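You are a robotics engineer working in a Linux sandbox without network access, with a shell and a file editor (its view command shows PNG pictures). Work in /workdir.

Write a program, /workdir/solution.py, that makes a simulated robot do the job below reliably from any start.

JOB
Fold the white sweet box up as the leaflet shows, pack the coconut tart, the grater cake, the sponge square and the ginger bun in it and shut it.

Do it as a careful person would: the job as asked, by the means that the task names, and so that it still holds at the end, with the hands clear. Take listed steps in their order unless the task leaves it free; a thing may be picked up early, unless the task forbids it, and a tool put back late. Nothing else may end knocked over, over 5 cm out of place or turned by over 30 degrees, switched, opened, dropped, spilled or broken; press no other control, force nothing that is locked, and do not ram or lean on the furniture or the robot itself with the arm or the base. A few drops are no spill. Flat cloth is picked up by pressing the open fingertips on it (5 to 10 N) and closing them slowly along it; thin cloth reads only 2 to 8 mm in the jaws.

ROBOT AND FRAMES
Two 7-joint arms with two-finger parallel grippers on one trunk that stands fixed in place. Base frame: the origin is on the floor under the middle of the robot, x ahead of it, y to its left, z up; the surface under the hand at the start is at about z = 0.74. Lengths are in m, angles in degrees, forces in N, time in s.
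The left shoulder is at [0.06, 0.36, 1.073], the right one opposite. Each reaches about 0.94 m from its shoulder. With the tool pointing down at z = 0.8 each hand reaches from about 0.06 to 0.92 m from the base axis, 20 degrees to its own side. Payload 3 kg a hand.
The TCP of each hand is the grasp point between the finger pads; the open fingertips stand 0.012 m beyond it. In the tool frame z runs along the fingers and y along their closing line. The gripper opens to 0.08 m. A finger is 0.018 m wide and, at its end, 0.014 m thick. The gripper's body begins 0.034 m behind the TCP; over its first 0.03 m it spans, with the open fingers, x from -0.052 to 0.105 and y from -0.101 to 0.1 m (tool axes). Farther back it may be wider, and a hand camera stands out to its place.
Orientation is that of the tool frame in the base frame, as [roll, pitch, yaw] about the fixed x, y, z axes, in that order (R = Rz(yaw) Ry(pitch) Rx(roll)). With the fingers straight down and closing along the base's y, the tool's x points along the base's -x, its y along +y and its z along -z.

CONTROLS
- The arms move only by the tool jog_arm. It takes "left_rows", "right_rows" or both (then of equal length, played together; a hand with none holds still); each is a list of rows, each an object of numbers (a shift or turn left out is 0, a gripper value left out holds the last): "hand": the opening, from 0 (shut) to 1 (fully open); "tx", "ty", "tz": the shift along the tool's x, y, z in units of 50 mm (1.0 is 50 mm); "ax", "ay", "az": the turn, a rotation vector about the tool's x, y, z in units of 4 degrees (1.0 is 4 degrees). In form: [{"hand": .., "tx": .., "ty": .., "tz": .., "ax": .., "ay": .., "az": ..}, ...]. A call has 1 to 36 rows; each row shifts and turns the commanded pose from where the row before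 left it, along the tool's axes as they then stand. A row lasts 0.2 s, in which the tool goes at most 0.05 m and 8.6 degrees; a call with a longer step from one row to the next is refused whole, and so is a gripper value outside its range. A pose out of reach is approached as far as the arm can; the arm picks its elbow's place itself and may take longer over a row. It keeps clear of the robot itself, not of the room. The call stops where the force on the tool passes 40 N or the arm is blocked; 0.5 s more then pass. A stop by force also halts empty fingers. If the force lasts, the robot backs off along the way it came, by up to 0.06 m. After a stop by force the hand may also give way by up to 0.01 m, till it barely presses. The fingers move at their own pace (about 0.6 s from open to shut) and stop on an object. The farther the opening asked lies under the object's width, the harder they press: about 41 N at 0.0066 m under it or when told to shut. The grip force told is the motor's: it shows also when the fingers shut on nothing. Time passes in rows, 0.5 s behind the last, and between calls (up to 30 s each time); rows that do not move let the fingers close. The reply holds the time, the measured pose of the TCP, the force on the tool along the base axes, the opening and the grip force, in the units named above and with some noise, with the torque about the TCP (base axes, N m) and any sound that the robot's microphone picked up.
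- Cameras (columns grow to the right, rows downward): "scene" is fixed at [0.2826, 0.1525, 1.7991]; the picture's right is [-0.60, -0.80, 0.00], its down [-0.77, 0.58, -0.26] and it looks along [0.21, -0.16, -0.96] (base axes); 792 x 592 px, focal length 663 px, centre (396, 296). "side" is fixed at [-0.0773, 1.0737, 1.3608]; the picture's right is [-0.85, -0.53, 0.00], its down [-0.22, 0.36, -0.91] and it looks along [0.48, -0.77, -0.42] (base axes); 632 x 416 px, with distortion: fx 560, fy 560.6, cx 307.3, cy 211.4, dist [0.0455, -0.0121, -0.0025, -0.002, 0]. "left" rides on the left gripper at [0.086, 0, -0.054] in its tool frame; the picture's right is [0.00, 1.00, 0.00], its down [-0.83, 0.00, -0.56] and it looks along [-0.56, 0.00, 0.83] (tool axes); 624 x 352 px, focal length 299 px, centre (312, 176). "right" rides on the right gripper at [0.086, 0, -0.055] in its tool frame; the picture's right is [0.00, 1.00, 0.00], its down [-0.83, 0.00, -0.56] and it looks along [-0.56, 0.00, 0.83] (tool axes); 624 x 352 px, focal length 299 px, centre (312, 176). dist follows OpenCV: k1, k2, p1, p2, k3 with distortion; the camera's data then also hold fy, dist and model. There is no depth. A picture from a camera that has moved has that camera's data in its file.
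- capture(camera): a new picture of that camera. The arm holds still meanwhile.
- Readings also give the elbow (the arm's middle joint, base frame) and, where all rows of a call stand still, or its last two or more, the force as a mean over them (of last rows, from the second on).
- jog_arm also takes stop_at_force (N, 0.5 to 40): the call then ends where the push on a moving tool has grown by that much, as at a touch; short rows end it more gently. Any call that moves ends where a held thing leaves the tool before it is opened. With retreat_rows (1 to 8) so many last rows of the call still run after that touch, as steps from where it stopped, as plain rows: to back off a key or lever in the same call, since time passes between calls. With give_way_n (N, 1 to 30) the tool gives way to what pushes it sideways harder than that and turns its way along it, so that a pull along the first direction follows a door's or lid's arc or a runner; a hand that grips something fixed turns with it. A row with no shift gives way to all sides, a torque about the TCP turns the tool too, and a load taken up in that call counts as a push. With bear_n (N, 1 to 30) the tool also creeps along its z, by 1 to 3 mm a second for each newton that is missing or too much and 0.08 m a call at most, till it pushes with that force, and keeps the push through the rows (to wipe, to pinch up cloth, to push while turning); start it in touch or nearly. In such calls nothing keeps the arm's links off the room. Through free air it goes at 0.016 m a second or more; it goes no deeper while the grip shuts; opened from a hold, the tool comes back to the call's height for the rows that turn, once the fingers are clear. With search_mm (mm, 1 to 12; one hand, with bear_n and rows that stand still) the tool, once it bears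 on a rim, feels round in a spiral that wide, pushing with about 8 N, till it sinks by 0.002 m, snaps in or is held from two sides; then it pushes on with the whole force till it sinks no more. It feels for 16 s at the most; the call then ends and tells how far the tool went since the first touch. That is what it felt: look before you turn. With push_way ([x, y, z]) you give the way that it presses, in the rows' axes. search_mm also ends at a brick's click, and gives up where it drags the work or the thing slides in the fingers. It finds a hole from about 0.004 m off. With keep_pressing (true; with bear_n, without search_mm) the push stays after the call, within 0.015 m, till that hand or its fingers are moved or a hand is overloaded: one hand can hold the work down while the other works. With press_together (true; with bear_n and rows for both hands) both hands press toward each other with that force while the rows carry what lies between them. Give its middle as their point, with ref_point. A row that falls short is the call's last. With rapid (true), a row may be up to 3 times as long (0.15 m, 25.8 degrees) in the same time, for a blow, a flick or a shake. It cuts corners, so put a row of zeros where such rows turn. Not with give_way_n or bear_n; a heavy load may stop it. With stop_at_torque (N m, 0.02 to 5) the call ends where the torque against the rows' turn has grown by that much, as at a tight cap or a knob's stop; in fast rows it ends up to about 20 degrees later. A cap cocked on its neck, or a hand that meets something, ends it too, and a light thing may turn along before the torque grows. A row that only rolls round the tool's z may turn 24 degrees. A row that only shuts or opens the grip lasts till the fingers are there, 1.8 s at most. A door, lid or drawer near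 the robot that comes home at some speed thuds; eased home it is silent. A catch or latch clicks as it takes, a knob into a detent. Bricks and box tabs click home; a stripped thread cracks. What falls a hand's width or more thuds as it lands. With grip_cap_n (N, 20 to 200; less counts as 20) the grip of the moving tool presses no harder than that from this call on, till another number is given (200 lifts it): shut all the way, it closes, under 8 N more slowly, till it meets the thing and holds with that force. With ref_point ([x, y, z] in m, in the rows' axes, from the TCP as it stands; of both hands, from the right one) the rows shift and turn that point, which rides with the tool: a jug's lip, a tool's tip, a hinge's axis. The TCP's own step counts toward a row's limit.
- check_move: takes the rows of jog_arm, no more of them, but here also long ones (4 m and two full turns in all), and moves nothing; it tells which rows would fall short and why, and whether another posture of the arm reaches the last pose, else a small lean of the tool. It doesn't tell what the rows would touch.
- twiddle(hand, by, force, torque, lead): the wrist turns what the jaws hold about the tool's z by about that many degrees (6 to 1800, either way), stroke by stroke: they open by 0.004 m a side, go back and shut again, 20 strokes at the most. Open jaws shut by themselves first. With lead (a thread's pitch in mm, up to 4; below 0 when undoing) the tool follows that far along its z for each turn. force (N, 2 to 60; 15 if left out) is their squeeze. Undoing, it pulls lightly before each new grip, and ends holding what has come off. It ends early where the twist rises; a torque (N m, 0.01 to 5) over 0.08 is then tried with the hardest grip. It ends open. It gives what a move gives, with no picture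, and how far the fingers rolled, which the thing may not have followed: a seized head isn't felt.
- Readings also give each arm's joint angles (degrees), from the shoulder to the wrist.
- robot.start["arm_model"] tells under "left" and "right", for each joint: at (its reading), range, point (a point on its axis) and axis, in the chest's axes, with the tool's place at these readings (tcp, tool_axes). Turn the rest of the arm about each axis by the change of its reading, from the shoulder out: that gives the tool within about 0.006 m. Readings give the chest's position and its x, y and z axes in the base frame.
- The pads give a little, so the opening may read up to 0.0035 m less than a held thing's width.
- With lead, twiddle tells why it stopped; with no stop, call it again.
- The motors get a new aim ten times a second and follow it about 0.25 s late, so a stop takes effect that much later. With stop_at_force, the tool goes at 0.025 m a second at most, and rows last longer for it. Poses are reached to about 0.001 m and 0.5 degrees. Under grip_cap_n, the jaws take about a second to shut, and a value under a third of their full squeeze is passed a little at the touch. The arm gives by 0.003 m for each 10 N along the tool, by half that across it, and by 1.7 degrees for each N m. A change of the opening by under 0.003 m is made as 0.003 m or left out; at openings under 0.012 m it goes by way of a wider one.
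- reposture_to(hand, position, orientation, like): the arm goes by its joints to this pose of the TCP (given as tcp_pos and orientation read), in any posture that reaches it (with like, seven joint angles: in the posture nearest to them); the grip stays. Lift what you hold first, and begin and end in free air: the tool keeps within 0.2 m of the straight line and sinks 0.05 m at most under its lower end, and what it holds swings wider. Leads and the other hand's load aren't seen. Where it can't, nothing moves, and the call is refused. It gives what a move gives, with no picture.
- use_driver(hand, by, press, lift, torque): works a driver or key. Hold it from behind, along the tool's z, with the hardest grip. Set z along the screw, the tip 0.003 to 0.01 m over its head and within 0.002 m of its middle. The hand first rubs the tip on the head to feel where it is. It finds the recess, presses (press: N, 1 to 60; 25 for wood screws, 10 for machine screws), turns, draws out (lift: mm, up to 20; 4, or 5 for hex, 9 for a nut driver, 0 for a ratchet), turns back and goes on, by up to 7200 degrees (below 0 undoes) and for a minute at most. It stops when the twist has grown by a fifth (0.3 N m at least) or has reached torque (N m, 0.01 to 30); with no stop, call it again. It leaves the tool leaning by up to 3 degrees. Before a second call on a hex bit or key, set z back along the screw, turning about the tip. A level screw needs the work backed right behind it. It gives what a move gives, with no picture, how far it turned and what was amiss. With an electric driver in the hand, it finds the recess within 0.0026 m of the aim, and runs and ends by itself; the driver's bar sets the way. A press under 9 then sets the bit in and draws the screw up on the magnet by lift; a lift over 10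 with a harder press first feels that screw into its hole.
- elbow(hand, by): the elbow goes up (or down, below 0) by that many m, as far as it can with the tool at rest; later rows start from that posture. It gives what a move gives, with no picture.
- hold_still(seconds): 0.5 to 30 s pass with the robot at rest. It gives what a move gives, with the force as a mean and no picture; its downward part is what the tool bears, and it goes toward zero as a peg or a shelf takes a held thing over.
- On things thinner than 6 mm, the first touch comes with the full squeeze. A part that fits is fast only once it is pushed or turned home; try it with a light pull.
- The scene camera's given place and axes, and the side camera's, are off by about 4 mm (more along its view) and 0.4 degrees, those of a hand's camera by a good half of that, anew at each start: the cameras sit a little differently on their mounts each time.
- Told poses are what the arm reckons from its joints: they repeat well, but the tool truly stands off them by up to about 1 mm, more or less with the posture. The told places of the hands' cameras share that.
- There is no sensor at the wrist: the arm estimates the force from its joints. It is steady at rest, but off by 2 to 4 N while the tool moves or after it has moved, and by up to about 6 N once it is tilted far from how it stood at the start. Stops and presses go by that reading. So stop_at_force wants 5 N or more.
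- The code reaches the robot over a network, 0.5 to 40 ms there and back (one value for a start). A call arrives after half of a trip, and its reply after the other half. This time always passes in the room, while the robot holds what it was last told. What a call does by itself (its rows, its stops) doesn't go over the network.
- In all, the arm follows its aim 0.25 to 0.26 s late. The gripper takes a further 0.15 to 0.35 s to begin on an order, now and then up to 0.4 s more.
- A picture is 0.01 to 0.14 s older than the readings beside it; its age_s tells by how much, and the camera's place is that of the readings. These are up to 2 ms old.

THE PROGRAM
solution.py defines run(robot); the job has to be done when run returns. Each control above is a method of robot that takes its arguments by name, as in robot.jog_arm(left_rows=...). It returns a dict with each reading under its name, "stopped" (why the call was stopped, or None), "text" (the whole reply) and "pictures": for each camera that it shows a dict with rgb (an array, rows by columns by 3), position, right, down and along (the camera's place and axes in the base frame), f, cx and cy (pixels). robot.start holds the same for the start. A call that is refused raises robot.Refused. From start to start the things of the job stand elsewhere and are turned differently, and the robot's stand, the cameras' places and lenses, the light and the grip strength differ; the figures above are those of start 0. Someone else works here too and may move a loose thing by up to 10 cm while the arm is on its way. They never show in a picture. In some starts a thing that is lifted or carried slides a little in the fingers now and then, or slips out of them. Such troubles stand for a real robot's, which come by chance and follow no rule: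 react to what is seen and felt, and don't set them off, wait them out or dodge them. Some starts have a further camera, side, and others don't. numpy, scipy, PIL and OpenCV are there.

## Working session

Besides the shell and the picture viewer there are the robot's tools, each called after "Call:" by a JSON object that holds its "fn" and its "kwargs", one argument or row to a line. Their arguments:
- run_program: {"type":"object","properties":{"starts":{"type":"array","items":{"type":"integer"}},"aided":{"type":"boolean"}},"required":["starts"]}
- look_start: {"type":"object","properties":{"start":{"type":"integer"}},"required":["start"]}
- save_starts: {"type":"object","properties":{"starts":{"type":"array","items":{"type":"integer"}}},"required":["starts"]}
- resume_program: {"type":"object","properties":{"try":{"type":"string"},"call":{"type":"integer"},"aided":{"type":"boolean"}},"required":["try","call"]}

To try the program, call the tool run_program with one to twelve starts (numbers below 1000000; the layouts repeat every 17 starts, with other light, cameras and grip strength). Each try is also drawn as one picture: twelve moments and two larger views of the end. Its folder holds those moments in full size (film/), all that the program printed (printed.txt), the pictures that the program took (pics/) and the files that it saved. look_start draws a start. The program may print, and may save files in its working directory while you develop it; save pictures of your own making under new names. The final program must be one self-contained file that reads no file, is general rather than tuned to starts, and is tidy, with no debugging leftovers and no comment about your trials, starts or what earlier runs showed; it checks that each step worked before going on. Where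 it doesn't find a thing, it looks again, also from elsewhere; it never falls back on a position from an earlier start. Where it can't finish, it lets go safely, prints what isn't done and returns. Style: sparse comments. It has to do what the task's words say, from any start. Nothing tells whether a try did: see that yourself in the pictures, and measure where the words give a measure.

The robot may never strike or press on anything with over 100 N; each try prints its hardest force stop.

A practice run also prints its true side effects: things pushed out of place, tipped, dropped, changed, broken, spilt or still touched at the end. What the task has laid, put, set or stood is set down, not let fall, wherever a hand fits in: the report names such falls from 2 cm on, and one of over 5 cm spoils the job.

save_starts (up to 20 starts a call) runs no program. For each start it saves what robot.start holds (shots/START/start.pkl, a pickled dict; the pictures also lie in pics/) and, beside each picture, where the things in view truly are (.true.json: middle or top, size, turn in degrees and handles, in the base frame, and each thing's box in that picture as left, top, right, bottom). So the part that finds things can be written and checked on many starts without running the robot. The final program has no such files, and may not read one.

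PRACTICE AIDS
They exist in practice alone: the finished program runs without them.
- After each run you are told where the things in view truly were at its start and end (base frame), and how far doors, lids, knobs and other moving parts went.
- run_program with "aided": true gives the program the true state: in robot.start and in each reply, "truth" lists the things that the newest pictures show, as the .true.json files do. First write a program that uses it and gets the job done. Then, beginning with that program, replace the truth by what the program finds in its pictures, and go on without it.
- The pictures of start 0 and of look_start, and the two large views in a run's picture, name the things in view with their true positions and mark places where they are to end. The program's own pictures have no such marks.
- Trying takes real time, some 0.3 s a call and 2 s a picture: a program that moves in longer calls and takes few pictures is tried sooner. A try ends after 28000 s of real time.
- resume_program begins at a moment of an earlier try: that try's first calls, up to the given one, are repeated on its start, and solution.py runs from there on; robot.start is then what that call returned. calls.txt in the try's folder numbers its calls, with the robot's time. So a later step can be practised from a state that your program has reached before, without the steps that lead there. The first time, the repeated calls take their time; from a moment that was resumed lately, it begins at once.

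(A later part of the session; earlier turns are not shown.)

```bash
cd /workdir; sed -n 1,500p src/d_steps.py
```

```text
# ---------------------------------------------------------------- poses on the box
# A "ways" function gives the variants of one hand's job: for each key, the poses that it has to pass.

def gaze(point, yaw, distance, lean=0.0):
    """The pose from which the hand's camera looks at a point, facing yaw."""
    return at(point, LENS + distance * V(-0.56, 0, 0.83), tool(yaw, lean))


def foot(u, v, z, R, width=0):
    """The pose with the lowest corner of the fingertips at height z and their middle over (u, v)."""
    drop = 9 * abs(R[2, 0]) + (width / 2 + 14) * abs(R[2, 1])
    return at((u, v, z + drop), (0, 0, 12), R)


def raised(pose, z=84):
    return V(*pose[0][:2], z), pose[1]


def from_above(*poses, height=70):
    return [moved(poses[0], dz=height), *poses]


def hold_ways(places, yaws, leans, width=70, z=3):
    """Ways to press the card down with the fingertips."""
    return {(u, v, yaw, lean, roll): from_above(foot(u, v, z, tool(yaw, lean, roll), width))
            for u, v in places for yaw in yaws for lean, roll in leans}


class Crease:
    """A crease on the table at (u, v), whose panel lies toward yaw when flat; roll turns the hand round."""

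    def __init__(self, u, v, yaw, length, roll=0):
        self.point, self.axes, self.length, self.roll = V(u, v, 1.5), Rz(yaw), length, roll

    def pose(self, out, up, lean, across=0.0, depth=12.0):
        """The jaws close across the crease; (out, up) is where the point (across, depth) of the tool goes."""
        lean = Ry(lean)
        p = V(out, 0, up) - lean @ V(across, 0, -depth)
        return self.point + self.axes @ p, self.axes @ lean @ tool(-90, 0, self.roll)

    def pad(self, a, squeeze):
        """The outer pad of the open jaws pressing on the panel's edge."""
        return self.pose(self.length * cosd(a) + 1.5 * sind(a) - squeeze, self.length * sind(a) - 3.5, 3, 37)

    def bite(self, a, lean, depth):
        """The panel's edge between the jaws, which need not lie along it."""
        slant = abs(90 - lean - a)
        r = self.length - (depth + 3 * sind(slant)) / cosd(slant) / 2
        return self.pose(r * cosd(a), r * sind(a), lean, 0, 12 - depth / 2)

    def pinch(self, a, depth=11):
        return moved(self.bite(a, 90 - a, depth), dz=2)

    def lay(self, a, lean, push, width, r):
        """The outer fingertip on the back of a panel that is bent far over."""
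        return self.pose(r * cosd(a) + 1.5 * sind(a), r * sind(a) - 1.5 * cosd(a) - push, lean, width / 2)


ROLLS = (0, 180)


def side(s, roll, v=0):
    return Crease(81.5 * s, v, 90 - 90 * s, 48.5, roll)


def front_end(roll):
    return Crease(0, -135.5, -90, 52.5, roll)


def front_wall(roll, v, z, across=0.0):
    return Crease(0, 0, -90, 0, roll).pose(-v, z - 1.5, 0, across)


def flap(roll):
    return Crease(0, 298, 90, 40, roll)


def wing(s, roll):
    return Crease(77 * s, 235, 90 - 90 * s, 41, roll)


def stroke_ways():
    return {r: from_above(c.pad(0, -6), c.pad(0, 7), c.pad(50, 2)) for r in ROLLS for c in [side(1, r, 25)]}


def flip_ways(s):
    return {(r, top): from_above(c.bite(22, 22, 11), c.pinch(70), c.pinch(top))
            for top in (122, 110) for r in ROLLS for c in [side(s, r)]}


def tilted(crease, a):
    """The far side is held upright and lifted, so that the base turns up about the near side's crease."""
    return moved(crease.pinch(90), 163 * (cosd(a) - 1), 0, 163 * sind(a))


def tilt_ways():
    return {r: from_above(c.pinch(70), c.pinch(90), tilted(c, 46)) for r in ROLLS for c in [side(1, r, 22)]}


def overfold_pose(s, yaw, a):
    """The shut fingers push a side far over."""
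    return V(s * (95.5 + 39 * cosd(a) + 1.5 * sind(a)), 10, 13.5 + 39 * sind(a) - 1.5 * cosd(a)), tool(yaw)


def overfold_ways(s, start=75):
    return {yaw: from_above(moved(way[0], 32 * s, 0, -6), *way)
            for yaw in (90, -90) for way in [[overfold_pose(s, yaw, a) for a in (start, 110, 166)]]}


EAR_TOP = {1: 158, -1: 108}


def ear_pose(s, e, roll, a, upright=86, lift=0):
    """The jaws, from above, on the ear at side s and end e."""
    name = f'{SIDES[s]} {ENDS[e]} ear'
    grasp = astride(s * (109 + e + lift), e * (129.5 + 4 * e), 90 - 90 * s, roll)
    return riding(name, {SIDES[s] + ' side': upright, name: a}, grasp)


def ear_ways(s, e, a=-5, upright=86):
    return {r: [ear_pose(s, e, r, a, upright, 60)] + [ear_pose(s, e, r, b, upright) for b in (a, 75, EAR_TOP[e])]
            for r in (90, -90)}


def end_pose(roll, front, top):
    """The jaws on the end of the front wall's strip."""
    return moved(riding('inner', {'front': front, 'top': top}, astride(0, -177, -90, roll + 90)), dz=1)


def front_ways():
    return {r: from_above(c.pad(0, -5), c.pad(0, 7), c.bite(25, 22, 11), end_pose(r, 0, 68), end_pose(r, 78, 32))
            for r in ROLLS for c in [front_end(r)]}


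# front wall's angle, bend of the strip beyond it, and how far along that strip the finger is
ROLL_OVER = [(38, 32, 45), (50, 60, 45), (62, 80, 45), (74, 95, 44), (82, 108, 30), (86, 130, 30), (88, 155, 29)]


def roll_pose(roll, front, bend, along):
    """The inner finger pushes the strip over the top, then hooks it down."""
    top = min(bend - 14, 90)
    _, v, z = spot_on('inner', {'front': front, 'top': top, 'inner': bend - top}, 0, -135.5 - along, 0)
    return front_wall(roll, v - 14 * (front + bend < 180), z, -26)


def roll_ways(front=38, bend=32):
    return {r: from_above(moved(roll_pose(r, front, bend, 45), dv=-16), roll_pose(r, *ROLL_OVER[3]),
                          front_wall(r, -83.5, 5), height=45) for r in ROLLS}


def tipped(pose, a, lift=0.0):
    """The pose when the tray is tipped about its front edge."""
    return moved(about(pose, (0, -88, 0), Rx(a)), dz=lift)


def tray_ways(tip=30):
    """Ways to hold the tray by its front wall."""
    return {(r, lean): from_above(g, tipped(g, tip, tip), g) for lean in (0, 20) for r in ROLLS
            for g in [about(front_wall(r, -83.5, 27.5), (0, -83.5, 40), Ry(-lean))]}


UPRIGHT = V(86, 4, -14)


def flap_pose(roll, back, lid, bend, tip=0, out=0):
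    """The jaws on the flap."""
    return tipped(riding('flap', {'back': back, 'lid': lid, 'flap': bend}, astride(0, 323 + out, 90, roll + 90)), tip, tip)


def flap_ways(back=0, lid=0, bend=0):
    tip = max(0, 30 - back - lid)
    return {r: [flap_pose(r, back, lid, bend, tip, 50), flap_pose(r, back, lid, bend, tip), flap_pose(r, *UPRIGHT),
                c.pinch(70, 15), c.pinch(122, 15), c.pose(-30, 5, 0)] for r in ROLLS for c in [flap(r)]}


def wing_ways(s):
    return {r: [c.pose(35, 130, 0), c.pinch(70, 15), c.pinch(122, 15)] for r in ROLLS for c in [wing(s, r)]}


def behind(total, tip=0):
    """The shut fingers on the outside of the lid, which stands at the angle `total` to the base."""
    R = tool(90, np.interp(total + tip, (35, 55, 90, 130, 180), (55, 45, 30, 22, 8)))
    lid = np.interp(total, (0, 40, 90, 140, 180), (0, 8, 20, 50, 90))
    r = np.interp(total, (0, 90, 140, 180), (130, 148, 140, 135))
    p, P = tipped(riding('lid', {'back': total - lid, 'lid': lid}, (V(0, 135.5 + r, 0), np.eye(3))), tip, tip)
    return at(p - 9 * abs(P[:, 2] @ R[:, 0]) * P[:, 2], (0, 0, 12), R)


def raise_ways(start, tip, top):
    return {0: [moved(behind(start, tip), dv=75, dz=30), behind(start, tip), behind(start + 25, tip), behind(70), behind(top)]}


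def rim_ways():
    return {0: from_above(at((0, -88, 51), (0, 0, 12), tool(-90, 35, 180)))}


def cheek(s, back, lid, u, lean):
    """A corner of the shut fingertips on a wing, at the distance u from the middle."""
    R = tool(90 - 102 * s, lean, 180)
    corner = np.sign(R.T @ V(-s, -0.01, 0)) * V(9, 14, 0) + V(0, 0, 12)
    return at(spot_on('lid', {'back': back, 'lid': lid}, s * u, 263.5, 23.5), corner, R)


LID_PATH = [(62, 28), (75, 36), (82, 46), (86, 58), (88, 72), (89, 77)]


def cheek_ways(s, back=43, lid=17):
    return {lean: from_above(cheek(s, back, lid, 115, lean), cheek(s, back, lid, 77, lean), cheek(s, 80, 40, 77, lean),
                             cheek(s, 88, 72, 77, lean), height=40) for lean in (22, 15)}


def lid_press(lid, yaw):
    return at(spot_on('lid', {'back': 90, 'lid': lid}, 0, 270.5, 0), (0, 0, 12), tool(yaw))


def press_ways(lid=67):
    return {yaw: from_above(lid_press(lid, yaw), lid_press(90, yaw), height=55) for yaw in (0, 180, 90, -90)}


def place_ways():
    return {yaw: [(V(u, 36, z), tool(yaw + 90 * (u < 0))) for u in (34, -34) for z in (110, 23)] for yaw in [45]}


# stage: (the hand that holds, its ways, the ways of each job of the other hand)
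PAIRS = {'stroke': ('right', hold_ways([(-45, -45)], (225, 250, 200), [(25, 180), (35, 180)]), stroke_ways()),
         'tilt': ('right', hold_ways([(-104, -45)], (225, 200), [(25, 180)], 0), tilt_ways()),
         'back': ('right', hold_ways([(0, -174)], [-90], [(10, 0), (5, 180)]),
                  *[ways for s in SIDES for ways in (overfold_ways(s), ear_ways(s, 1))]),
         'front': ('left', hold_ways([(0, 126)], [90], [(18, 180), (25, 0)]),
                   ear_ways(1, -1), ear_ways(-1, -1), front_ways(), roll_ways()),
         'lid': ('right', tray_ways(), flap_ways(), wing_ways(1), wing_ways(-1), raise_ways(-22, 30, 100)),
         'bend': ('right', rim_ways(), raise_ways(20, 0, 135)),
         'shut': ('right', cheek_ways(-1), cheek_ways(1))}
SINGLES = {'far flip': (flip_ways(1), HANDS), 'near flip': (flip_ways(-1), HANDS), 'pack': (place_ways(), ['right'])}


# ---------------------------------------------------------------- handling the card

class Hands(Eyes):
    """Moves that several steps share."""

    def peek(self, hands, point, yaws, distance=330, leans=(0, 20, -12)):
        """Bring a hand's camera to bear on a point of the work frame."""
        ways = {(yaw, lean): [gaze(point, yaw, distance, lean)] for yaw in yaws for lean in leans}
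        return self.start(self.choose(ways, hands))

    def arrive(self, plan, loose=()):
        """Go to the plan's first pose and look again from there."""
        hand = self.start(plan, busy=self.holder is not None)
        if self.look(hand, self.holder or 'scene', loose=loose) > 20:
            raise Trouble('the box has been moved')
        return hand

    def begin(self, ways, loose=()):
        """Choose a way for a job of the free hand, or of either, and go there; gives the hand and the way's key."""
        plan = self.choose(ways, [OTHER[self.holder]], True) if self.holder else self.choose(ways)
        return self.arrive(plan, loose), plan.key

    def pair(self, stage):
        return self.choose_pair(*PAIRS[stage], together=stage == 'shut')

    def hold_down(self, stage, width=70, depth=8):
        plan = self.pair(stage)[0]
        hand = self.arrive(plan)
        self.grip(hand, width)
        self.go(hand, moved(plan.poses[-1], dz=6))
        self.holder = hand
        self.go(hand, moved(plan.poses[-1], dz=-depth), step=3)
        self.st('hold', hand)  #D
        if self.lag(hand)[2] < depth / 3:
            raise Trouble('the fingers do not bear on the card')

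    def seize(self, hand, pose, thickness=2, opening=32, back=35):
        """Come in along the fingers and shut them on the card."""
        self.go(hand, (pose[0] - back * pose[1][:, 2], pose[1]), width=opening)
        self.wait(0.5)
        self.go(hand, pose, step=15)
        self.grip(hand, 0)
        self.st('seize', hand)  #D
        self.feel(hand, thickness)

    def feel(self, hand, thickness=2, slant=2.5):
        if not thickness - 1.2 < self.width(hand) < thickness + slant:
            raise Trouble('the card is not in the jaws')

    def let_go(self, hand, height=70):
        """Free the hand from the card and lift it."""
        if 1 < self.width(hand) < 20:
            self.grip(hand, self.width(hand) + 20)
        p, R = self.pose(hand)
        p = p - 22 * R[:, 2]
        self.go(hand, (p, R), step=6)
        self.go(hand, (p + V(0, 0, height - 20), R))
        self.holder = None if hand == self.holder else self.holder

    def withdraw(self):
        """Let go of everything and put both arms aside."""
        hands = sorted(HANDS, key=lambda hand: hand == self.holder)
        for hand in hands:
            if self.pose(hand)[0][2] < 230:
                self.let_go(hand)
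        self.holder = None
        self.park_both()

    def check(self, name, low, high, *cameras, loose=()):
        """Look at a crease that has been worked; it has to rest between two angles."""
        self.look(*cameras, loose=(name, *loose))
        if not low < self.angles[name] < high:
            raise Trouble(f'the {name} rests at {self.angles[name]:.0f} degrees')

    def stroke(self, hand, crease, top, squeeze):
        """Press a pad against a flat panel's edge and take it up; True if the edge stayed on the pad."""
        self.grip(hand, 74)
        self.go(hand, moved(crease.pad(0, -5), dz=6))
        self.go(hand, crease.pad(0, -5), crease.pad(0, squeeze), step=3)
        self.st('squeeze', hand)  #D
        self.go(hand, *[crease.pad(a, np.interp(a, (4, 12, 25, 45), (squeeze, 8, 7, 5)))
                        for a in (*span(0, 14, 1.5), *span(14, top, 4))], step=5)
        self.wait(1.5)
        self.st('stroke', hand)  #D
        held = self.last[hand + '_grip_force'] > 1.5
        self.go(hand, crease.pad(top, 1), crease.pad(top * 0.7, -1), crease.pad(top * 0.4, -7), step=6)
        self.shift(hand, dz=50)
        return held

    def flip(self, hand, crease, a):
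        """Shut the jaws on a slightly raised panel and lift, so that it turns up between them."""
        lean = min(22, a) if a < 45 else max(90 - a, -20)
        depth = min(11, (crease.length * sind(a) - 1.5 - 14 * sind(lean)) / cosd(lean))
        self.grip(hand, 34)
        self.go(hand, moved(crease.bite(a, lean, depth), dz=8))
        self.go(hand, crease.bite(a, lean, depth), step=3)
        self.grip(hand, 0)
        self.st('shut', hand)  #D
        self.go(hand, *[moved(crease.bite(b, lean, depth), dz=1) for b in span(a - 1, 90 - lean, 10)], step=6)
        self.wait(0.5)
        self.st('flip', hand)  #D
        self.feel(hand, slant=8)
        return 90 - lean, depth

    def swing(self, hand, crease, a, b, depth=11):
        self.go(hand, *[crease.pinch(c, depth) for c in span(a - 0.1, b, 5)], step=8, turn=5)

    def bend(self, hand, crease, a, top, depth=11):
        """Bend a held panel over, let the crease take a set and ease the panel back; gives its likely angle."""
        self.swing(hand, crease, a, top, depth)
        self.wait(4)
        self.st('bent', hand)  #D
        self.feel(hand, slant=8)
        self.swing(hand, crease, top, 0.6 * top, depth)
        self.let_go(hand)
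        return 0.59 * top - 3

    # ------------------------------------------------------------ finding room on the table

    def clearance(self, spot, overhang=15):
        """How far the box would be there from other things, and from hanging too far over the table's edge."""
        P = np.vstack([(C + np.roll(C, 1, 0) * t) / (1 + t) for C in corners(self.angles).values() for t in (0, 0.5, 2)])
        P = V(*spot[:2], self.table) + P @ Rz(spot[2]).T
        others = self.blocks(but=('tray', 'lid', *self.packed))
        x, low, high = self.top
        return min(block_gap(P, others).min(), overhang + min(P[:, 0].min() - x, P[:, 1].min() - low, high - P[:, 1].max()))

    def room(self, spot, stages):
        """The least room that the arms would have for some stages with the box there; failing ones go to the front."""
        here, self.spot = self.spot, V(*spot)
        try:
            least = np.inf
            for stage in list(stages):
                least = min(least, (self.pair(stage)[0] if stage in PAIRS else self.choose(*SINGLES[stage])).room)
            return least
        except Trouble:
            stages.insert(0, stages.pop(stages.index(stage)))
            return 0
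        finally:
            self.spot = here

    def slide_path(self, spot):
        """Spots on a way to another that keeps off other things, or None."""
        least = min(self.clearance(self.spot), 12) - 3
        for via in ((self.spot + spot) / 2, V(*spot[:2], self.spot[2]), V(*self.spot[:2], spot[2]),
                    V(self.spot[0], spot[1], self.spot[2]), V(spot[0], *self.spot[1:])):
            way = [a + (b - a) * t for a, b in ((self.spot, via), (via, spot)) for t in (0.25, 0.5, 0.75, 1)]
            if min(map(self.clearance, way)) > least:
                return way
        return None

    def along(self, pose, spot):
        """Where a pose ends up when it goes with the box to another spot."""
        return self.local((V(*spot[:2], self.table) + Rz(spot[2]) @ pose[0], Rz(spot[2]) @ pose[1]))

    def make_room(self, best, *stages):
        """Move the box, if need be, to where the arms can do the first of the stages, and if possible all."""
        def fine(spot, stages, margin):
            return self.clearance(spot) > margin - 8 and self.room(spot, stages) > margin

        if fine(self.spot, [stages[0]], 10):
            return
        spots = V(*best) + grid(np.arange(-160, 101, 32), np.arange(-105, 211, 35), np.arange(-36, 37, 12))
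        spots = spots[np.argsort([np.linalg.norm((s - best) * (1, 1, 3)) + 0.2 * np.linalg.norm((s - self.spot) * (1, 1, 3))
                                  for s in spots])]
        spots = [spot for spot in spots if self.clearance(spot) > 12][:90]
        for wanted, margin, count in ((list(stages), 15, 20), ([stages[0]], 15, 45), ([stages[0]], 3, 90)):
            if margin < 10 and fine(self.spot, wanted, margin):
                return
            for spot in spots[:count]:
                if fine(spot, wanted, margin) and self.carry(spot):
                    return
        if self.room(self.spot, [stages[0]]) <= 0:
            raise Trouble('there is no room to go on')

    def carry(self, spot):
        """Slide the box to a spot by its far side, or by its front wall once that is made; False if there is no way."""
        way = self.slide_path(spot)
        walled, a = self.angles['front'] > 80, self.angles['far side']
        if walled:
            handles = {key: (poses[1], tipped(poses[1], 3, 3)) for key, poses in tray_ways().items()}
        else:
            handles = {r: (side(1, r, 40).pinch(a, 14), moved(side(1, r, 40).pinch(a, 14), dz=1.5)) for r in ROLLS}
        try:
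            plan = way and self.choose({key: from_above(g) + [self.along(up, s) for s in way[1::2]]
                                        for key, (g, up) in handles.items()})
        except Trouble:
            return False
        if not plan:
            return False
        log(self.n, 'carry', self.spot, spot)  #D
        hand, (g, up) = self.arrive(plan), handles[plan.key]
        self.seize(hand, g, 9 if walled else 2)
        self.go(hand, up, *[self.along(up, s) for s in way], self.along(g, spot), step=14, turn=3)
        self.spot = V(*spot)
        self.note_box()
        self.let_go(hand)
        self.look(hand, 'scene')
        return True

    def nudge(self):
        """Push the flat blank by an edge to where its far side can be folded."""
        stages, least = ['far flip', 'stroke'], min(self.clearance(self.spot, 200), 12) - 3
        for reach in (30, 55, 80, 110, 150):
            for yaw, edge in ((0, (130, 65)), (-90, (0, -191)), (180, (-130, 65)), (90, (0, 338))):
                d = Rz(yaw)[:, 0]
                spot = self.spot - reach * self.axes @ d
                if self.clearance(spot, 130) < least or self.room(spot, stages) < 15:
                    continue
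                push = {(lean, r): [foot(*(edge + d[:2] * (9 + k)), z, tool(yaw, lean, r), 76)
                                    for k, z in ((10, 70), (10, 5), (10, 0), (-reach, 0))]
                        for lean in (0, -12) for r in ROLLS}
                try:
                    plan = self.choose(push)
                except Trouble:
                    continue
                log(self.n, 'nudge', yaw, reach)  #D
                hand = self.arrive(plan)
                self.grip(hand, 76)
                self.go(hand, plan.poses[1])
                self.go(hand, plan.poses[2], step=3)
                self.go(hand, plan.poses[3], step=6)
                self.st('nudged', hand)  #D
                self.spot = self.spot - reach * self.axes @ d
                self.go(hand, moved(self.pose(hand), *(5 * d[:2]), 5), moved(self.pose(hand), dz=70))
                return self.look(hand, 'scene')
        raise Trouble('there is no room to lift the side')


# ---------------------------------------------------------------- the job

# where both arms reach best: for the tray's walls, for the lid, and for shutting
TRAY_SPOT, LID_SPOT, SHUT_SPOT = (560, 200, 4), (575, 195, 2), (560, 120, 20)
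SQUEEZES = (5, 7, 4, 6, 8, 5, 7, 3)
TRIES = 4


class Job(Hands):
    def __init__(self, robot):
        super().__init__(robot)
        self.done, self.packed, self.worked = set(), set(), ()

    def once(self, step, *args):
        if (step.__name__, *args) not in self.done:
            log(self.n, '==', step.__name__, *args, 't=%.0f' % self.last['t'])  #D
            step(*args)
            self.done.add((step.__name__, *args))

    def survey(self):
        self.park_both()
        views = [self.view('scene')]
        for hand, y in zip(HANDS, (250, -150)):
            self.start(self.choose({0: [self.local(gaze((560, y, self.table), 0, 500, 18))]}, [hand]))
        views += [self.view(hand) for hand in HANDS]
        self.find_top(views)
        self.find_leaflet(views)
        self.find_board(views)
        self.search_box(self.blind(views), (self.top[0] - 20, 800), (-100, 500), (-75, 75))
        self.note_box()
        close = views[:1]
        for hand, v in zip(HANDS, (140, -140)):
            for yaws in ((-80, -55, -30), (0, 25), (80, 55, 110)):
```

```bash
cd /workdir; sed -n 500,1014p src/d_steps.py
```

```text
            for yaws in ((-80, -55, -30), (0, 25), (80, 55, 110)):
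                with suppress(Trouble):
                    plan = self.choose({(yaw, lean): [gaze((80, v, 0), yaw, d, lean) for d in (330, 150)]
                                        for yaw in yaws for lean in (0, 20, -12)}, [hand])
                    close.append(self.view(self.start(plan)))
                    self.go(hand, plan.poses[1])
                    close.append(self.view(hand))
                    self.go(hand, plan.poses[0])
        if self.fit(self.blind(close)) < 0.7:
            raise Trouble('the blank was not found')
        self.learn(1)
        self.doubt = dict.fromkeys(CREASES, 0.7)
        self.note_box()
        for name in SWEETS:
            self.find_sweet(views, name)

    def lift_far_side(self):
        if self.room(self.spot, ['far flip', 'stroke']) < 8:
            self.nudge()
        self.hold_down('stroke', depth=9)
        hand, roll = self.begin(stroke_ways())
        for squeeze in SQUEEZES:
            held = self.stroke(hand, side(1, roll, 25), 48, squeeze)
            self.expect('far side', 22 if held else 4)
            self.look(hand, self.holder, loose=['far side'])
            if self.angles['far side'] > 14:
                return self.let_go(self.holder)
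        raise Trouble('the far side slips off the pad')

    def fold_side(self, s):
        name = SIDES[s] + ' side'
        self.worked = ['far side', name]
        if self.angles[name] < 12:
            self.lift_far_side() if s > 0 else self.lift_near_side()
        hand, (roll, top) = self.begin(flip_ways(s))
        a, depth = self.flip(hand, side(s, roll), self.angles[name])
        self.expect(name, self.bend(hand, side(s, roll), a, top, depth))
        self.check(name, 52, 100, hand, 'scene')

    def lift_near_side(self):
        self.make_room(TRAY_SPOT, 'tilt', 'near flip', 'back', 'front', 'lid')
        self.hold_down('tilt', 0)
        hand, roll = self.begin(tilt_ways())
        crease = side(1, roll, 22)
        self.seize(hand, crease.pinch(70), opening=40)
        self.swing(hand, crease, 70, 90)
        self.go(hand, *[tilted(crease, t) for t in span(0, 48, 8)], step=10)
        self.wait(3)
        self.st('tilt', *HANDS)  #D
        self.go(hand, *[tilted(crease, t) for t in span(48, 24, 8)], step=15)
        holder = self.holder
        self.shift(holder, dz=30, step=6)
        self.shift(holder, -30, -60, 50)
        self.holder = None
        self.go(hand, tilted(crease, 12), tilted(crease, 2), step=15)
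        self.go(hand, tilted(crease, 0), step=3)
        self.swing(hand, crease, 90, 70)
        self.let_go(hand)
        self.expect('near side', 20)
        self.check('near side', 12, 45, *CAMERAS)
        self.make_room(TRAY_SPOT, 'near flip', 'back', 'front', 'lid')

    def fold_back_corners(self):
        self.make_room(TRAY_SPOT, 'back', 'front', 'lid')
        self.hold_down('back', 78, 9)
        for s in SIDES:
            self.once(self.overfold_side, s)
        for s in SIDES:
            self.once(self.fold_ear, s, 1)
        self.let_go(self.holder)

    def overfold_side(self, s):
        """Push a side so far over that it rests upright."""
        name = SIDES[s] + ' side'
        self.worked, start = [name], min(self.angles[name] + 18, 89)
        ways = overfold_ways(s, start)
        hand, yaw = self.begin(ways)
        self.grip(hand, 0)
        self.go(hand, ways[yaw][1], step=25)
        self.go(hand, *[overfold_pose(s, yaw, a) for a in span(start - 10, 149, 10)], step=10)
        for a in span(149, 167, 3):
            if self.lag(hand)[2] < 8.3:
                self.go(hand, overfold_pose(s, yaw, a))
        self.wait(4)
        self.st('over', hand)  #D
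        height = (self.pose(hand)[0] + self.lag(hand))[2]
        back = [overfold_pose(s, yaw, a) for a in span(160, 88, 10)]
        self.go(hand, *back, moved(back[-1], 8 * s), step=15)
        self.shift(hand, dz=60)
        self.expect(name, 86)
        for end in ENDS.values():
            self.expect(f'{SIDES[s]} {end} ear', -10, 6)
        self.check(name, 76, 100, hand, self.holder)
        if height > 36:
            raise Trouble(f'the {name} did not go far enough over')

    def fold_ear(self, s, e):
        name, top = f'{SIDES[s]} {ENDS[e]} ear', EAR_TOP[e]
        self.worked = [name]
        a, upright = self.angles[name], min(self.angles[SIDES[s] + ' side'], 86)
        hand, roll = self.begin(ear_ways(s, e, a, upright))

        def turn(a, b):
            self.go(hand, *[ear_pose(s, e, roll, c, upright) for c in span(a, b, 8)], turn=8.3)

        self.seize(hand, ear_pose(s, e, roll, a, upright), opening=36)
        turn(a - 5, top)
        self.wait(3)
        self.st('ear', hand)  #D
        self.feel(hand)
        turn(top, 0.59 * top)
        self.let_go(hand, 60)
        self.expect(name, 0.59 * top - 3)
        self.check(name, 0.59 * top - 18, 0.59 * top + 15, hand, self.holder)

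    def fold_front(self):
        self.make_room(TRAY_SPOT, 'front', 'lid')
        self.hold_down('front', depth=7)
        for s in SIDES:
            self.once(self.fold_ear, s, -1)
        self.once(self.raise_front)
        self.roll_front()

    def raise_front(self):
        self.worked = ['front', 'top']
        hand, roll = self.begin(front_ways())
        crease = front_end(roll)
        for squeeze in SQUEEZES:
            if self.angles['top'] + self.angles['inner'] > 16:
                break
            held = self.stroke(hand, crease, 60, squeeze)
            self.expect('top', 21 if held else 4)
            self.expect('inner', 3 if held else 0, 1)
            self.look(hand, self.holder, loose=['top'])
        else:
            raise Trouble('the front strip slips off the pad')
        self.flip(hand, crease, self.angles['top'] + self.angles['inner'])
        self.go(hand, *[end_pose(roll, 78 * t, 68 - 36 * t) for t in span(0, 1, 0.085)], step=8, turn=5)
        self.wait(3)
        self.st('front up', hand)  #D
        self.feel(hand)
        self.go(hand, *[end_pose(roll, front, 32) for front in span(78, 46, 8)], step=10)
        self.let_go(hand, 50)
        for name, a in (('front', 38), ('top', 26), ('inner', 6), ('far side', 84), ('near side', 84),
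                        ('far front ear', 63), ('near front ear', 63)):
            self.expect(name, a, 4)
        self.check('front', 25, 70, hand, self.holder, loose=['top'])

    def ease(self, hand, pose):
        """Push the strip to a pose; where it catches on the ears, let them slip back and push again."""
        for _ in range(4):
            self.go(hand, pose, step=6)
            self.st('roll', hand)  #D
            if self.lag(hand)[2] < 7.5:
                return
            self.shift(hand, 0, -8, 12, step=6)
            self.st('eased', hand)  #D
        raise Trouble('the strip catches on the ears')

    def roll_front(self):
        self.worked = ['front', 'top', 'inner']
        front, bend = self.angles['front'], self.angles['top'] + self.angles['inner']
        ways = roll_ways(front, bend)
        hand, roll = self.begin(ways)
        self.grip(hand, 52)
        self.go(hand, ways[roll][1], step=20)
        for stage in ROLL_OVER:
            if sum(stage[:2]) > front + bend:
                self.ease(hand, roll_pose(roll, *stage))
        self.go(hand, front_wall(roll, -85, 31), width=36, step=6)
        self.go(hand, front_wall(roll, -74, 17), step=4)
        self.st('hooked', hand)  #D
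        self.let_go(self.holder)
        self.lock_front(hand, roll)

    def lock_front(self, hand, roll):
        """Pinch the wall together, then bear on its top with the palm while the tabs pass their slots."""
        clicks = self.clicks
        for z in (16, 11, 10, 10):
            self.go(hand, front_wall(roll, -83.5, z), step=3)
            self.grip(hand, 0)
            self.wait(2)
            self.st('pinched', hand)  #D
            shut = self.width(hand) < 10.5
            self.grip(hand, self.width(hand) + 5)
            if shut:
                break
        for width, z in ((10.3, 3), (9.6, 2), (10.8, 4), (0, 1), (10, 0), (0, 3)):
            self.go(hand, front_wall(roll, -83.5, z), step=3)
            self.st('palm', hand)  #D
            self.grip(hand, width)
            self.wait(1)
            self.st('slot', hand)  #D
            self.grip(hand, 14)
            self.go(hand, front_wall(roll, -83.5, 7), step=1)
            if self.clicks >= clicks + 2:
                break
        else:
            self.go(hand, front_wall(roll, -55, 16), width=76)
            raise Trouble('the tabs do not click')
        self.go(hand, front_wall(roll, -83.5, 0), step=3)
        self.st('top', hand)  #D
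        self.let_go(hand, 100)
        for name in ('front', 'top', 'inner', 'far side', 'near side', 'far front ear', 'near front ear'):
            self.expect(name, 89.5, 1)

    def fold_lid_parts(self):
        self.make_room(LID_SPOT, 'lid', 'bend')
        plan = self.pair('lid')[0]
        hand, self.grasp = self.arrive(plan), plan.poses[1]
        self.seize(hand, self.grasp, 9, 34)
        self.holder = hand
        self.once(self.fold_flap)
        for s in SIDES:
            self.once(self.fold_wing, s)
        self.raise_lid(100)
        self.let_go(hand)

    def tip(self, a, b):
        self.go(self.holder, *[tipped(self.grasp, t, t if max(a, b) > 15 else 1) for t in span(a - 0.1, b, 5)], turn=4)

    def fold_flap(self):
        """Stand the back wall up by the flap; lay it down again to bend the flap over."""
        self.worked = ['back', 'lid', 'flap']
        back, lid, bend = (self.angles[name] for name in self.worked)
        tip = max(0, 30 - back - lid)
        hand, roll = self.begin(flap_ways(back, lid, bend))
        crease = flap(roll)
        self.tip(0, tip)
        back -= tip / 10
        self.seize(hand, flap_pose(roll, back, lid, bend, tip), opening=76, back=50)
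        steps, start = span(0, 1, 0.05), V(back, lid, bend)
        self.move({self.holder: [tipped(self.grasp, tip * (1 - t), tip * (1 - t)) for t in steps],
                   hand: [flap_pose(roll, *(start + (UPRIGHT - start) * t), tip * (1 - t)) for t in steps]}, step=20)
        self.wait(1)
        self.st('back up', *HANDS)  #D
        self.feel(hand)
        self.go(hand, *[flap_pose(roll, *(UPRIGHT * (1 - t) + V(0, 0, 70 * t))) for t in steps[:-1]], step=20)
        self.go(hand, crease.pinch(70, 15), step=6)
        self.swing(hand, crease, 70, 122, 15)
        self.st('122', *HANDS)  #D
        self.feel(hand)
        self.shift(hand, dz=-4, step=3)
        self.go(hand, crease.lay(124, -32, 3, 8, 25), width=8, step=3)
        self.go(hand, crease.lay(132, -31, 4, 8, 28), crease.lay(142, -26, 5, 8, 29), step=3)
        self.go(hand, crease.lay(150, -12, 5, 16, 29), *[crease.lay(a, 0, 4, 16, 29) for a in span(150, 170, 6)],
                width=16, step=4)
        self.wait(4)
        self.st('flat', hand)  #D
        self.go(hand, *[crease.lay(a, 0, 0, 16, 29) for a in span(170, 135, 12)], step=6)
        self.shift(hand, dz=100, step=15)
        for name, a in (('flap', 100), ('back', 4), ('lid', 0)):
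            self.expect(name, a, 4)
        self.check('flap', 88, 125, hand, 'scene')

    def fold_wing(self, s):
        """With the tray tipped the wing is off the table; the jaws close on it as the tray comes down."""
        name = SIDES[s] + ' wing'
        self.worked = [name]
        hand, roll = self.begin(wing_ways(s))
        crease = wing(s, roll)
        pinch = crease.pinch(70, 15)
        self.grip(hand, 50)
        self.tip(0, 12)
        self.go(hand, moved(pinch, 16 * s, 0, 70), moved(pinch, 16 * s), step=15)
        self.go(hand, moved(pinch, 8 * s), step=4)
        self.go(hand, moved(pinch, 4 * s), width=28, step=3)
        self.st('half', hand)  #D
        self.move({self.holder: [self.grasp], hand: [pinch]}, step=6, turn=4, widths={hand: 0})
        self.wait(0.5)
        self.st('down', *HANDS)  #D
        self.feel(hand)
        self.expect(name, self.bend(hand, crease, 70, 122, 15))
        self.check(name, 58, 100, hand, 'scene')

    def raise_lid(self, top):
        """Push the lid up from behind, let its creases take a set and ease it back."""
        self.worked = ['back', 'lid']
        total = self.angles['back'] + self.angles['lid']
        tip = 30 if total < 22 else 0
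        start = total - 22 if tip else total - 12
        ways = raise_ways(start, tip, top)
        hand, _ = self.begin(ways)
        self.grip(hand, 0)
        if tip:
            self.tip(0, tip)
        self.go(hand, behind(start, tip), step=20)
        self.go(hand, *[behind(a, tip) for a in span(start, total + 8, 5)], step=15)
        if tip:
            self.move({self.holder: [tipped(self.grasp, t, t) for t in span(tip, 0, 4)],
                       hand: [behind(total + 45 - t * 37 / tip, t) for t in span(tip, 0, 4)]}, step=15)
        self.go(hand, *[behind(a) for a in span(total + 8 + 37 * bool(tip), top, 6)], step=15)
        self.wait(4)
        self.st('raised', *HANDS)  #D
        rest = 0.75 * top - 38
        self.go(hand, *[behind(a) for a in span(top, rest - 10, 6)], step=15)
        self.shift(hand, dv=75, dz=30)
        self.expect('back', 0.75 * rest, 6)
        self.expect('lid', 0.25 * rest, 6)
        self.check('back', 15, 90, 'scene', hand, self.holder, loose=['lid'])

    def bend_lid(self):
        self.make_room(SHUT_SPOT, 'bend', 'pack', 'shut')
        plan = self.pair('bend')[0]
        hand = self.arrive(plan)
        self.grip(hand, 40)
        self.go(hand, moved(plan.poses[1], dz=6))
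        self.holder = hand
        self.go(hand, moved(plan.poses[1], dz=-4), step=3)
        self.st('rim', hand)  #D
        self.raise_lid(135)
        self.let_go(hand)
        self.make_room(SHUT_SPOT, 'shut', 'pack')
        self.make_room(SHUT_SPOT, 'pack', 'shut')

    def grasps(self, name):
        """The yaws at which the open fingers come down round a sweet clear of the other sweets and of the walls."""
        point, turn = self.sweets[name]
        others, gaps = [self.things[other] for other in self.sweets if other != name], {}
        for yaw in turn + np.arange(0, 360, 45 if SWEETS[name][1] is BROWN else 90):
            tips = point + grid((-9, 9), (-48, -34, 34, 48), [12]) @ Rz(yaw).T
            beyond = (np.abs((tips - self.origin) @ self.axes)[:, :2] - (81.5, 84)).max(1)
            gaps[yaw - self.spot[2]] = min(block_gap(tips, others).min(), np.abs(beyond).min() - 3)
        return [yaw for yaw, gap in gaps.items() if gap > min(max(gaps.values()) - 1, 6)]

    def pack_ways(self, name):
        """Ways to take a sweet from where it stands to its place in the box; the camera keeps off the lid."""
        point, (u, v) = self.local((self.sweets[name][0], np.eye(3)))[0], SWEETS[name][3]
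        inside = self.in_box(self.sweets[name][0])
        places = [yaw for yaw in ((45, 225) if u * v > 0 else (135, -45)) if v < 0 or sind(yaw) > 0]
        grasps = [yaw for yaw in self.grasps(name) if not inside or sind(yaw) > -0.1]
        return {(round(grasp), lean, place): [raised(g, 110), g, raised(g), raised(d), d]
                for lean in ((0,) if inside else (0, 20)) for grasp in grasps for place in places
                for g, d in [(foot(*point[:2], point[2] + 8 - lean / 7, tool(grasp, lean)), (V(u, v, 23), tool(place)))]}

    def locate(self, name):
        """Find a sweet, from ever more places."""
        self.things.pop(name, None)
        if self.find_sweet(self.views('scene', *HANDS), name):
            return
        self.park_both()
        views = self.views('scene')
        self.find_board(views)
        for hand, y in (('right', -200), ('left', 200), ('right', 100)):
            if self.find_sweet(views, name):
                return
            self.start(self.choose({0: [self.local(gaze((600, y, self.table), 0, 450, 18))]}, [hand]))
            views = self.views(hand)
        if not self.find_sweet(views, name):
            raise Trouble(f'the {name} was not found')

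    def stays(self, hand, name, limit):
        """Look whether a sweet is still where it was."""
        was = self.sweets.pop(name)[0]
        return self.find_sweet(self.views(hand), name, was) and np.linalg.norm(self.sweets[name][0] - was) < limit

    def in_place(self, name):
        point = self.local((self.sweets[name][0], np.eye(3)))[0]
        return np.linalg.norm(point[:2] - SWEETS[name][3]) < 12

    def pack(self, name):
        self.worked = []
        for _ in range(6):
            if name not in self.sweets:
                self.locate(name)
            if self.in_place(name):
                return self.packed.add(name)
            plan = self.choose(self.pack_ways(name), near=('board', *SWEETS))
            hand = self.start(plan)
            self.grip(hand, 68)
            if self.stays(hand, name, 12):
                log(self.n, 'sweet', self.sweet_error(name))  #D
                above, *way = min(self.pack_ways(name).values(), key=lambda way: sum(
                    np.abs(way[k][1] - plan.poses[k][1]).sum() for k in (1, 4)))
                self.go(hand, above, moved(way[0], dz=24), step=18)
                if self.stays(hand, name, 6):
                    log(self.n, 'sweet', self.sweet_error(name))  #D
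                    self.transfer(hand, name, *way)
                else:
                    self.go(hand, above)
        raise Trouble(f'the {name} does not stay put')

    def transfer(self, hand, name, grasp, lifted, over, place):
        """Take a sweet to its place and look whether it is there; if that is cut short, put it back."""
        self.go(hand, grasp, step=12)
        del self.sweets[name]
        home, self.laden = self.world(grasp), hand
        try:
            self.take(hand, name)
            self.go(hand, lifted, step=15)
            self.keep(hand, name)
            self.go(hand, over, step=30)
            self.look(hand, 'scene')
            self.keep(hand, name)
            self.go(hand, over, moved(place, dz=8), step=18)
            self.go(hand, moved(place, dz=0.5), step=3)
            self.st('placed', hand)  #D
        except Trouble:
            if self.squeeze(hand) > 0.8:
                home = self.local(home)
                self.go(hand, raised(self.pose(hand)), raised(home), home, step=15)
            raise
        finally:
            self.laden = None
            self.grip(hand, self.width(hand) + 14)
            self.go(hand, raised(self.pose(hand), 110), step=20)
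        self.find_sweet(self.views(hand), name, self.world(place)[0])
        name in self.sweets and log(self.n, 'sweet', self.sweet_error(name))  #D

    def squeeze(self, hand):
        """The grip's force, as a mean of some readings."""
        return np.mean([self.call('hold_still', seconds=0.5)[hand + '_grip_force'] for _ in range(3)])

    def take(self, hand, name):
        """Close the jaws bit by bit till they hold the sweet too lightly to dent it."""
        for width in SWEETS[name][2]:
            self.grip(hand, width)
            self.wait(0.7)
            force = self.squeeze(hand)
            log(self.n, 'take', width, self.width(hand), force)  #D
            if force > 1.6 and width < 50:
                break
        self.keep(hand, name)

    def keep(self, hand, name):
        force = self.squeeze(hand)
        log(self.n, 'keep', self.width(hand), force)  #D
        if force < 0.8:
            raise Trouble(f'the {name} is not between the jaws')

    def fold_lid_in(self):
        """Both hands press the wings in and take the lid down till the wings are inside the walls."""
        self.worked = ['back', 'lid']
        self.make_room(SHUT_SPOT, 'shut')
        self.park_both()
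        self.peek(HANDS, (0, 130, 70), (20, -20, 50), 380)
        self.look(*CAMERAS, loose=['back', 'lid'])
        back, lid = self.angles['back'], self.angles['lid']
        plans = self.choose_pair('right', cheek_ways(-1, back, lid), cheek_ways(1, back, lid), together=True)
        self.start(plans[0])
        self.start(plans[1], True)
        if self.look(*CAMERAS) > 20:
            raise Trouble('the box has been moved')

        def both(stages, **pace):
            self.move({plan.hand: [cheek(s, *stage, plan.key) for stage in stages] for s, plan in zip((-1, 1), plans)}, **pace)

        back, lid = self.angles['back'], self.angles['lid']
        both([(back, lid, 115)], widths=dict.fromkeys(HANDS, 0), step=15)
        both([(back, lid, 96)], step=10)
        both([(back, lid, 77.5)], step=3)
        self.st('squeezed', *HANDS)  #D
        for stage in LID_PATH:
            if sum(stage) > back + lid + 8:
                both([(*stage, 77.5)], step=8)
                self.st('path', *HANDS)  #D
        self.wait(6)
        self.st('set', *HANDS)  #D
        both([(*LID_PATH[-1], 100)], step=5)
        self.move({hand: [moved(self.pose(hand), dz=70)] for hand in HANDS})
        for name, a in (('back', 90), ('lid', 67), ('far wing', 90), ('near wing', 90)):
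            self.expect(name, a)
        self.check('lid', 52, 95, *CAMERAS, loose=['back'])

    def shut_lid(self):
        lid = min(self.angles['lid'], 85)
        hand, yaw = self.begin(press_ways(lid))
        self.grip(hand, 0)
        self.go(hand, moved(lid_press(lid, yaw), dz=12), step=20)
        self.go(hand, *[lid_press(a, yaw) for a in span(lid - 4, 91.5, 4)], step=3)
        self.wait(4)
        self.st('pressed', hand)  #D
        self.shift(hand, dz=80)
        self.expect('lid', 90)
        self.expect('flap', 92)
        self.check('lid', 87, 180, self.peek(HANDS, (0, -30, 40), (20, 40, 0, -20, 160), 240, (-25, -15)), 'scene')

    def steps(self):
        return [(self.survey,), (self.fold_side, 1), (self.fold_side, -1), (self.fold_back_corners,), (self.fold_front,),
                (self.fold_lid_parts,), (self.bend_lid,), *[(self.pack, name) for name in SWEETS],
                (self.fold_lid_in,), (self.shut_lid,)]

    def recover(self):
        """Let go, and find out how things stand now."""
        self.withdraw()
        if self.top:
            views = self.views('scene')
            for hand, yaws in zip(HANDS, ((-40, -70), (50, 20))):
                with suppress(Trouble):
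                    views += self.views(self.peek([hand], (0, 40, 20), yaws, 400))
            self.look(views=views, loose=self.worked)

    def attempt(self, step, *args):
        """Try a step till it is done, or till it has failed some times at the same point."""
        failures = []
        while failures.count(len(self.done)) < TRIES:
            try:
                if failures:
                    self.recover()
                self.once(step, *args)
                return True
            except Trouble as trouble:
                print(f'{step.__name__}: {trouble}')
                log(self.n, 'TROUBLE', trouble)  #D
                self.st('halt', *HANDS)  #D
                failures.append(len(self.done))
        return False

    def work(self):
        steps = self.steps()
        while steps and self.attempt(*steps[0]):
            steps.pop(0)
        with suppress(Trouble):
            self.withdraw()
        print('Not done: ' + ', '.join(' '.join([step.__name__, *map(str, args)]) for step, *args in steps) if steps else 'Done.')
```

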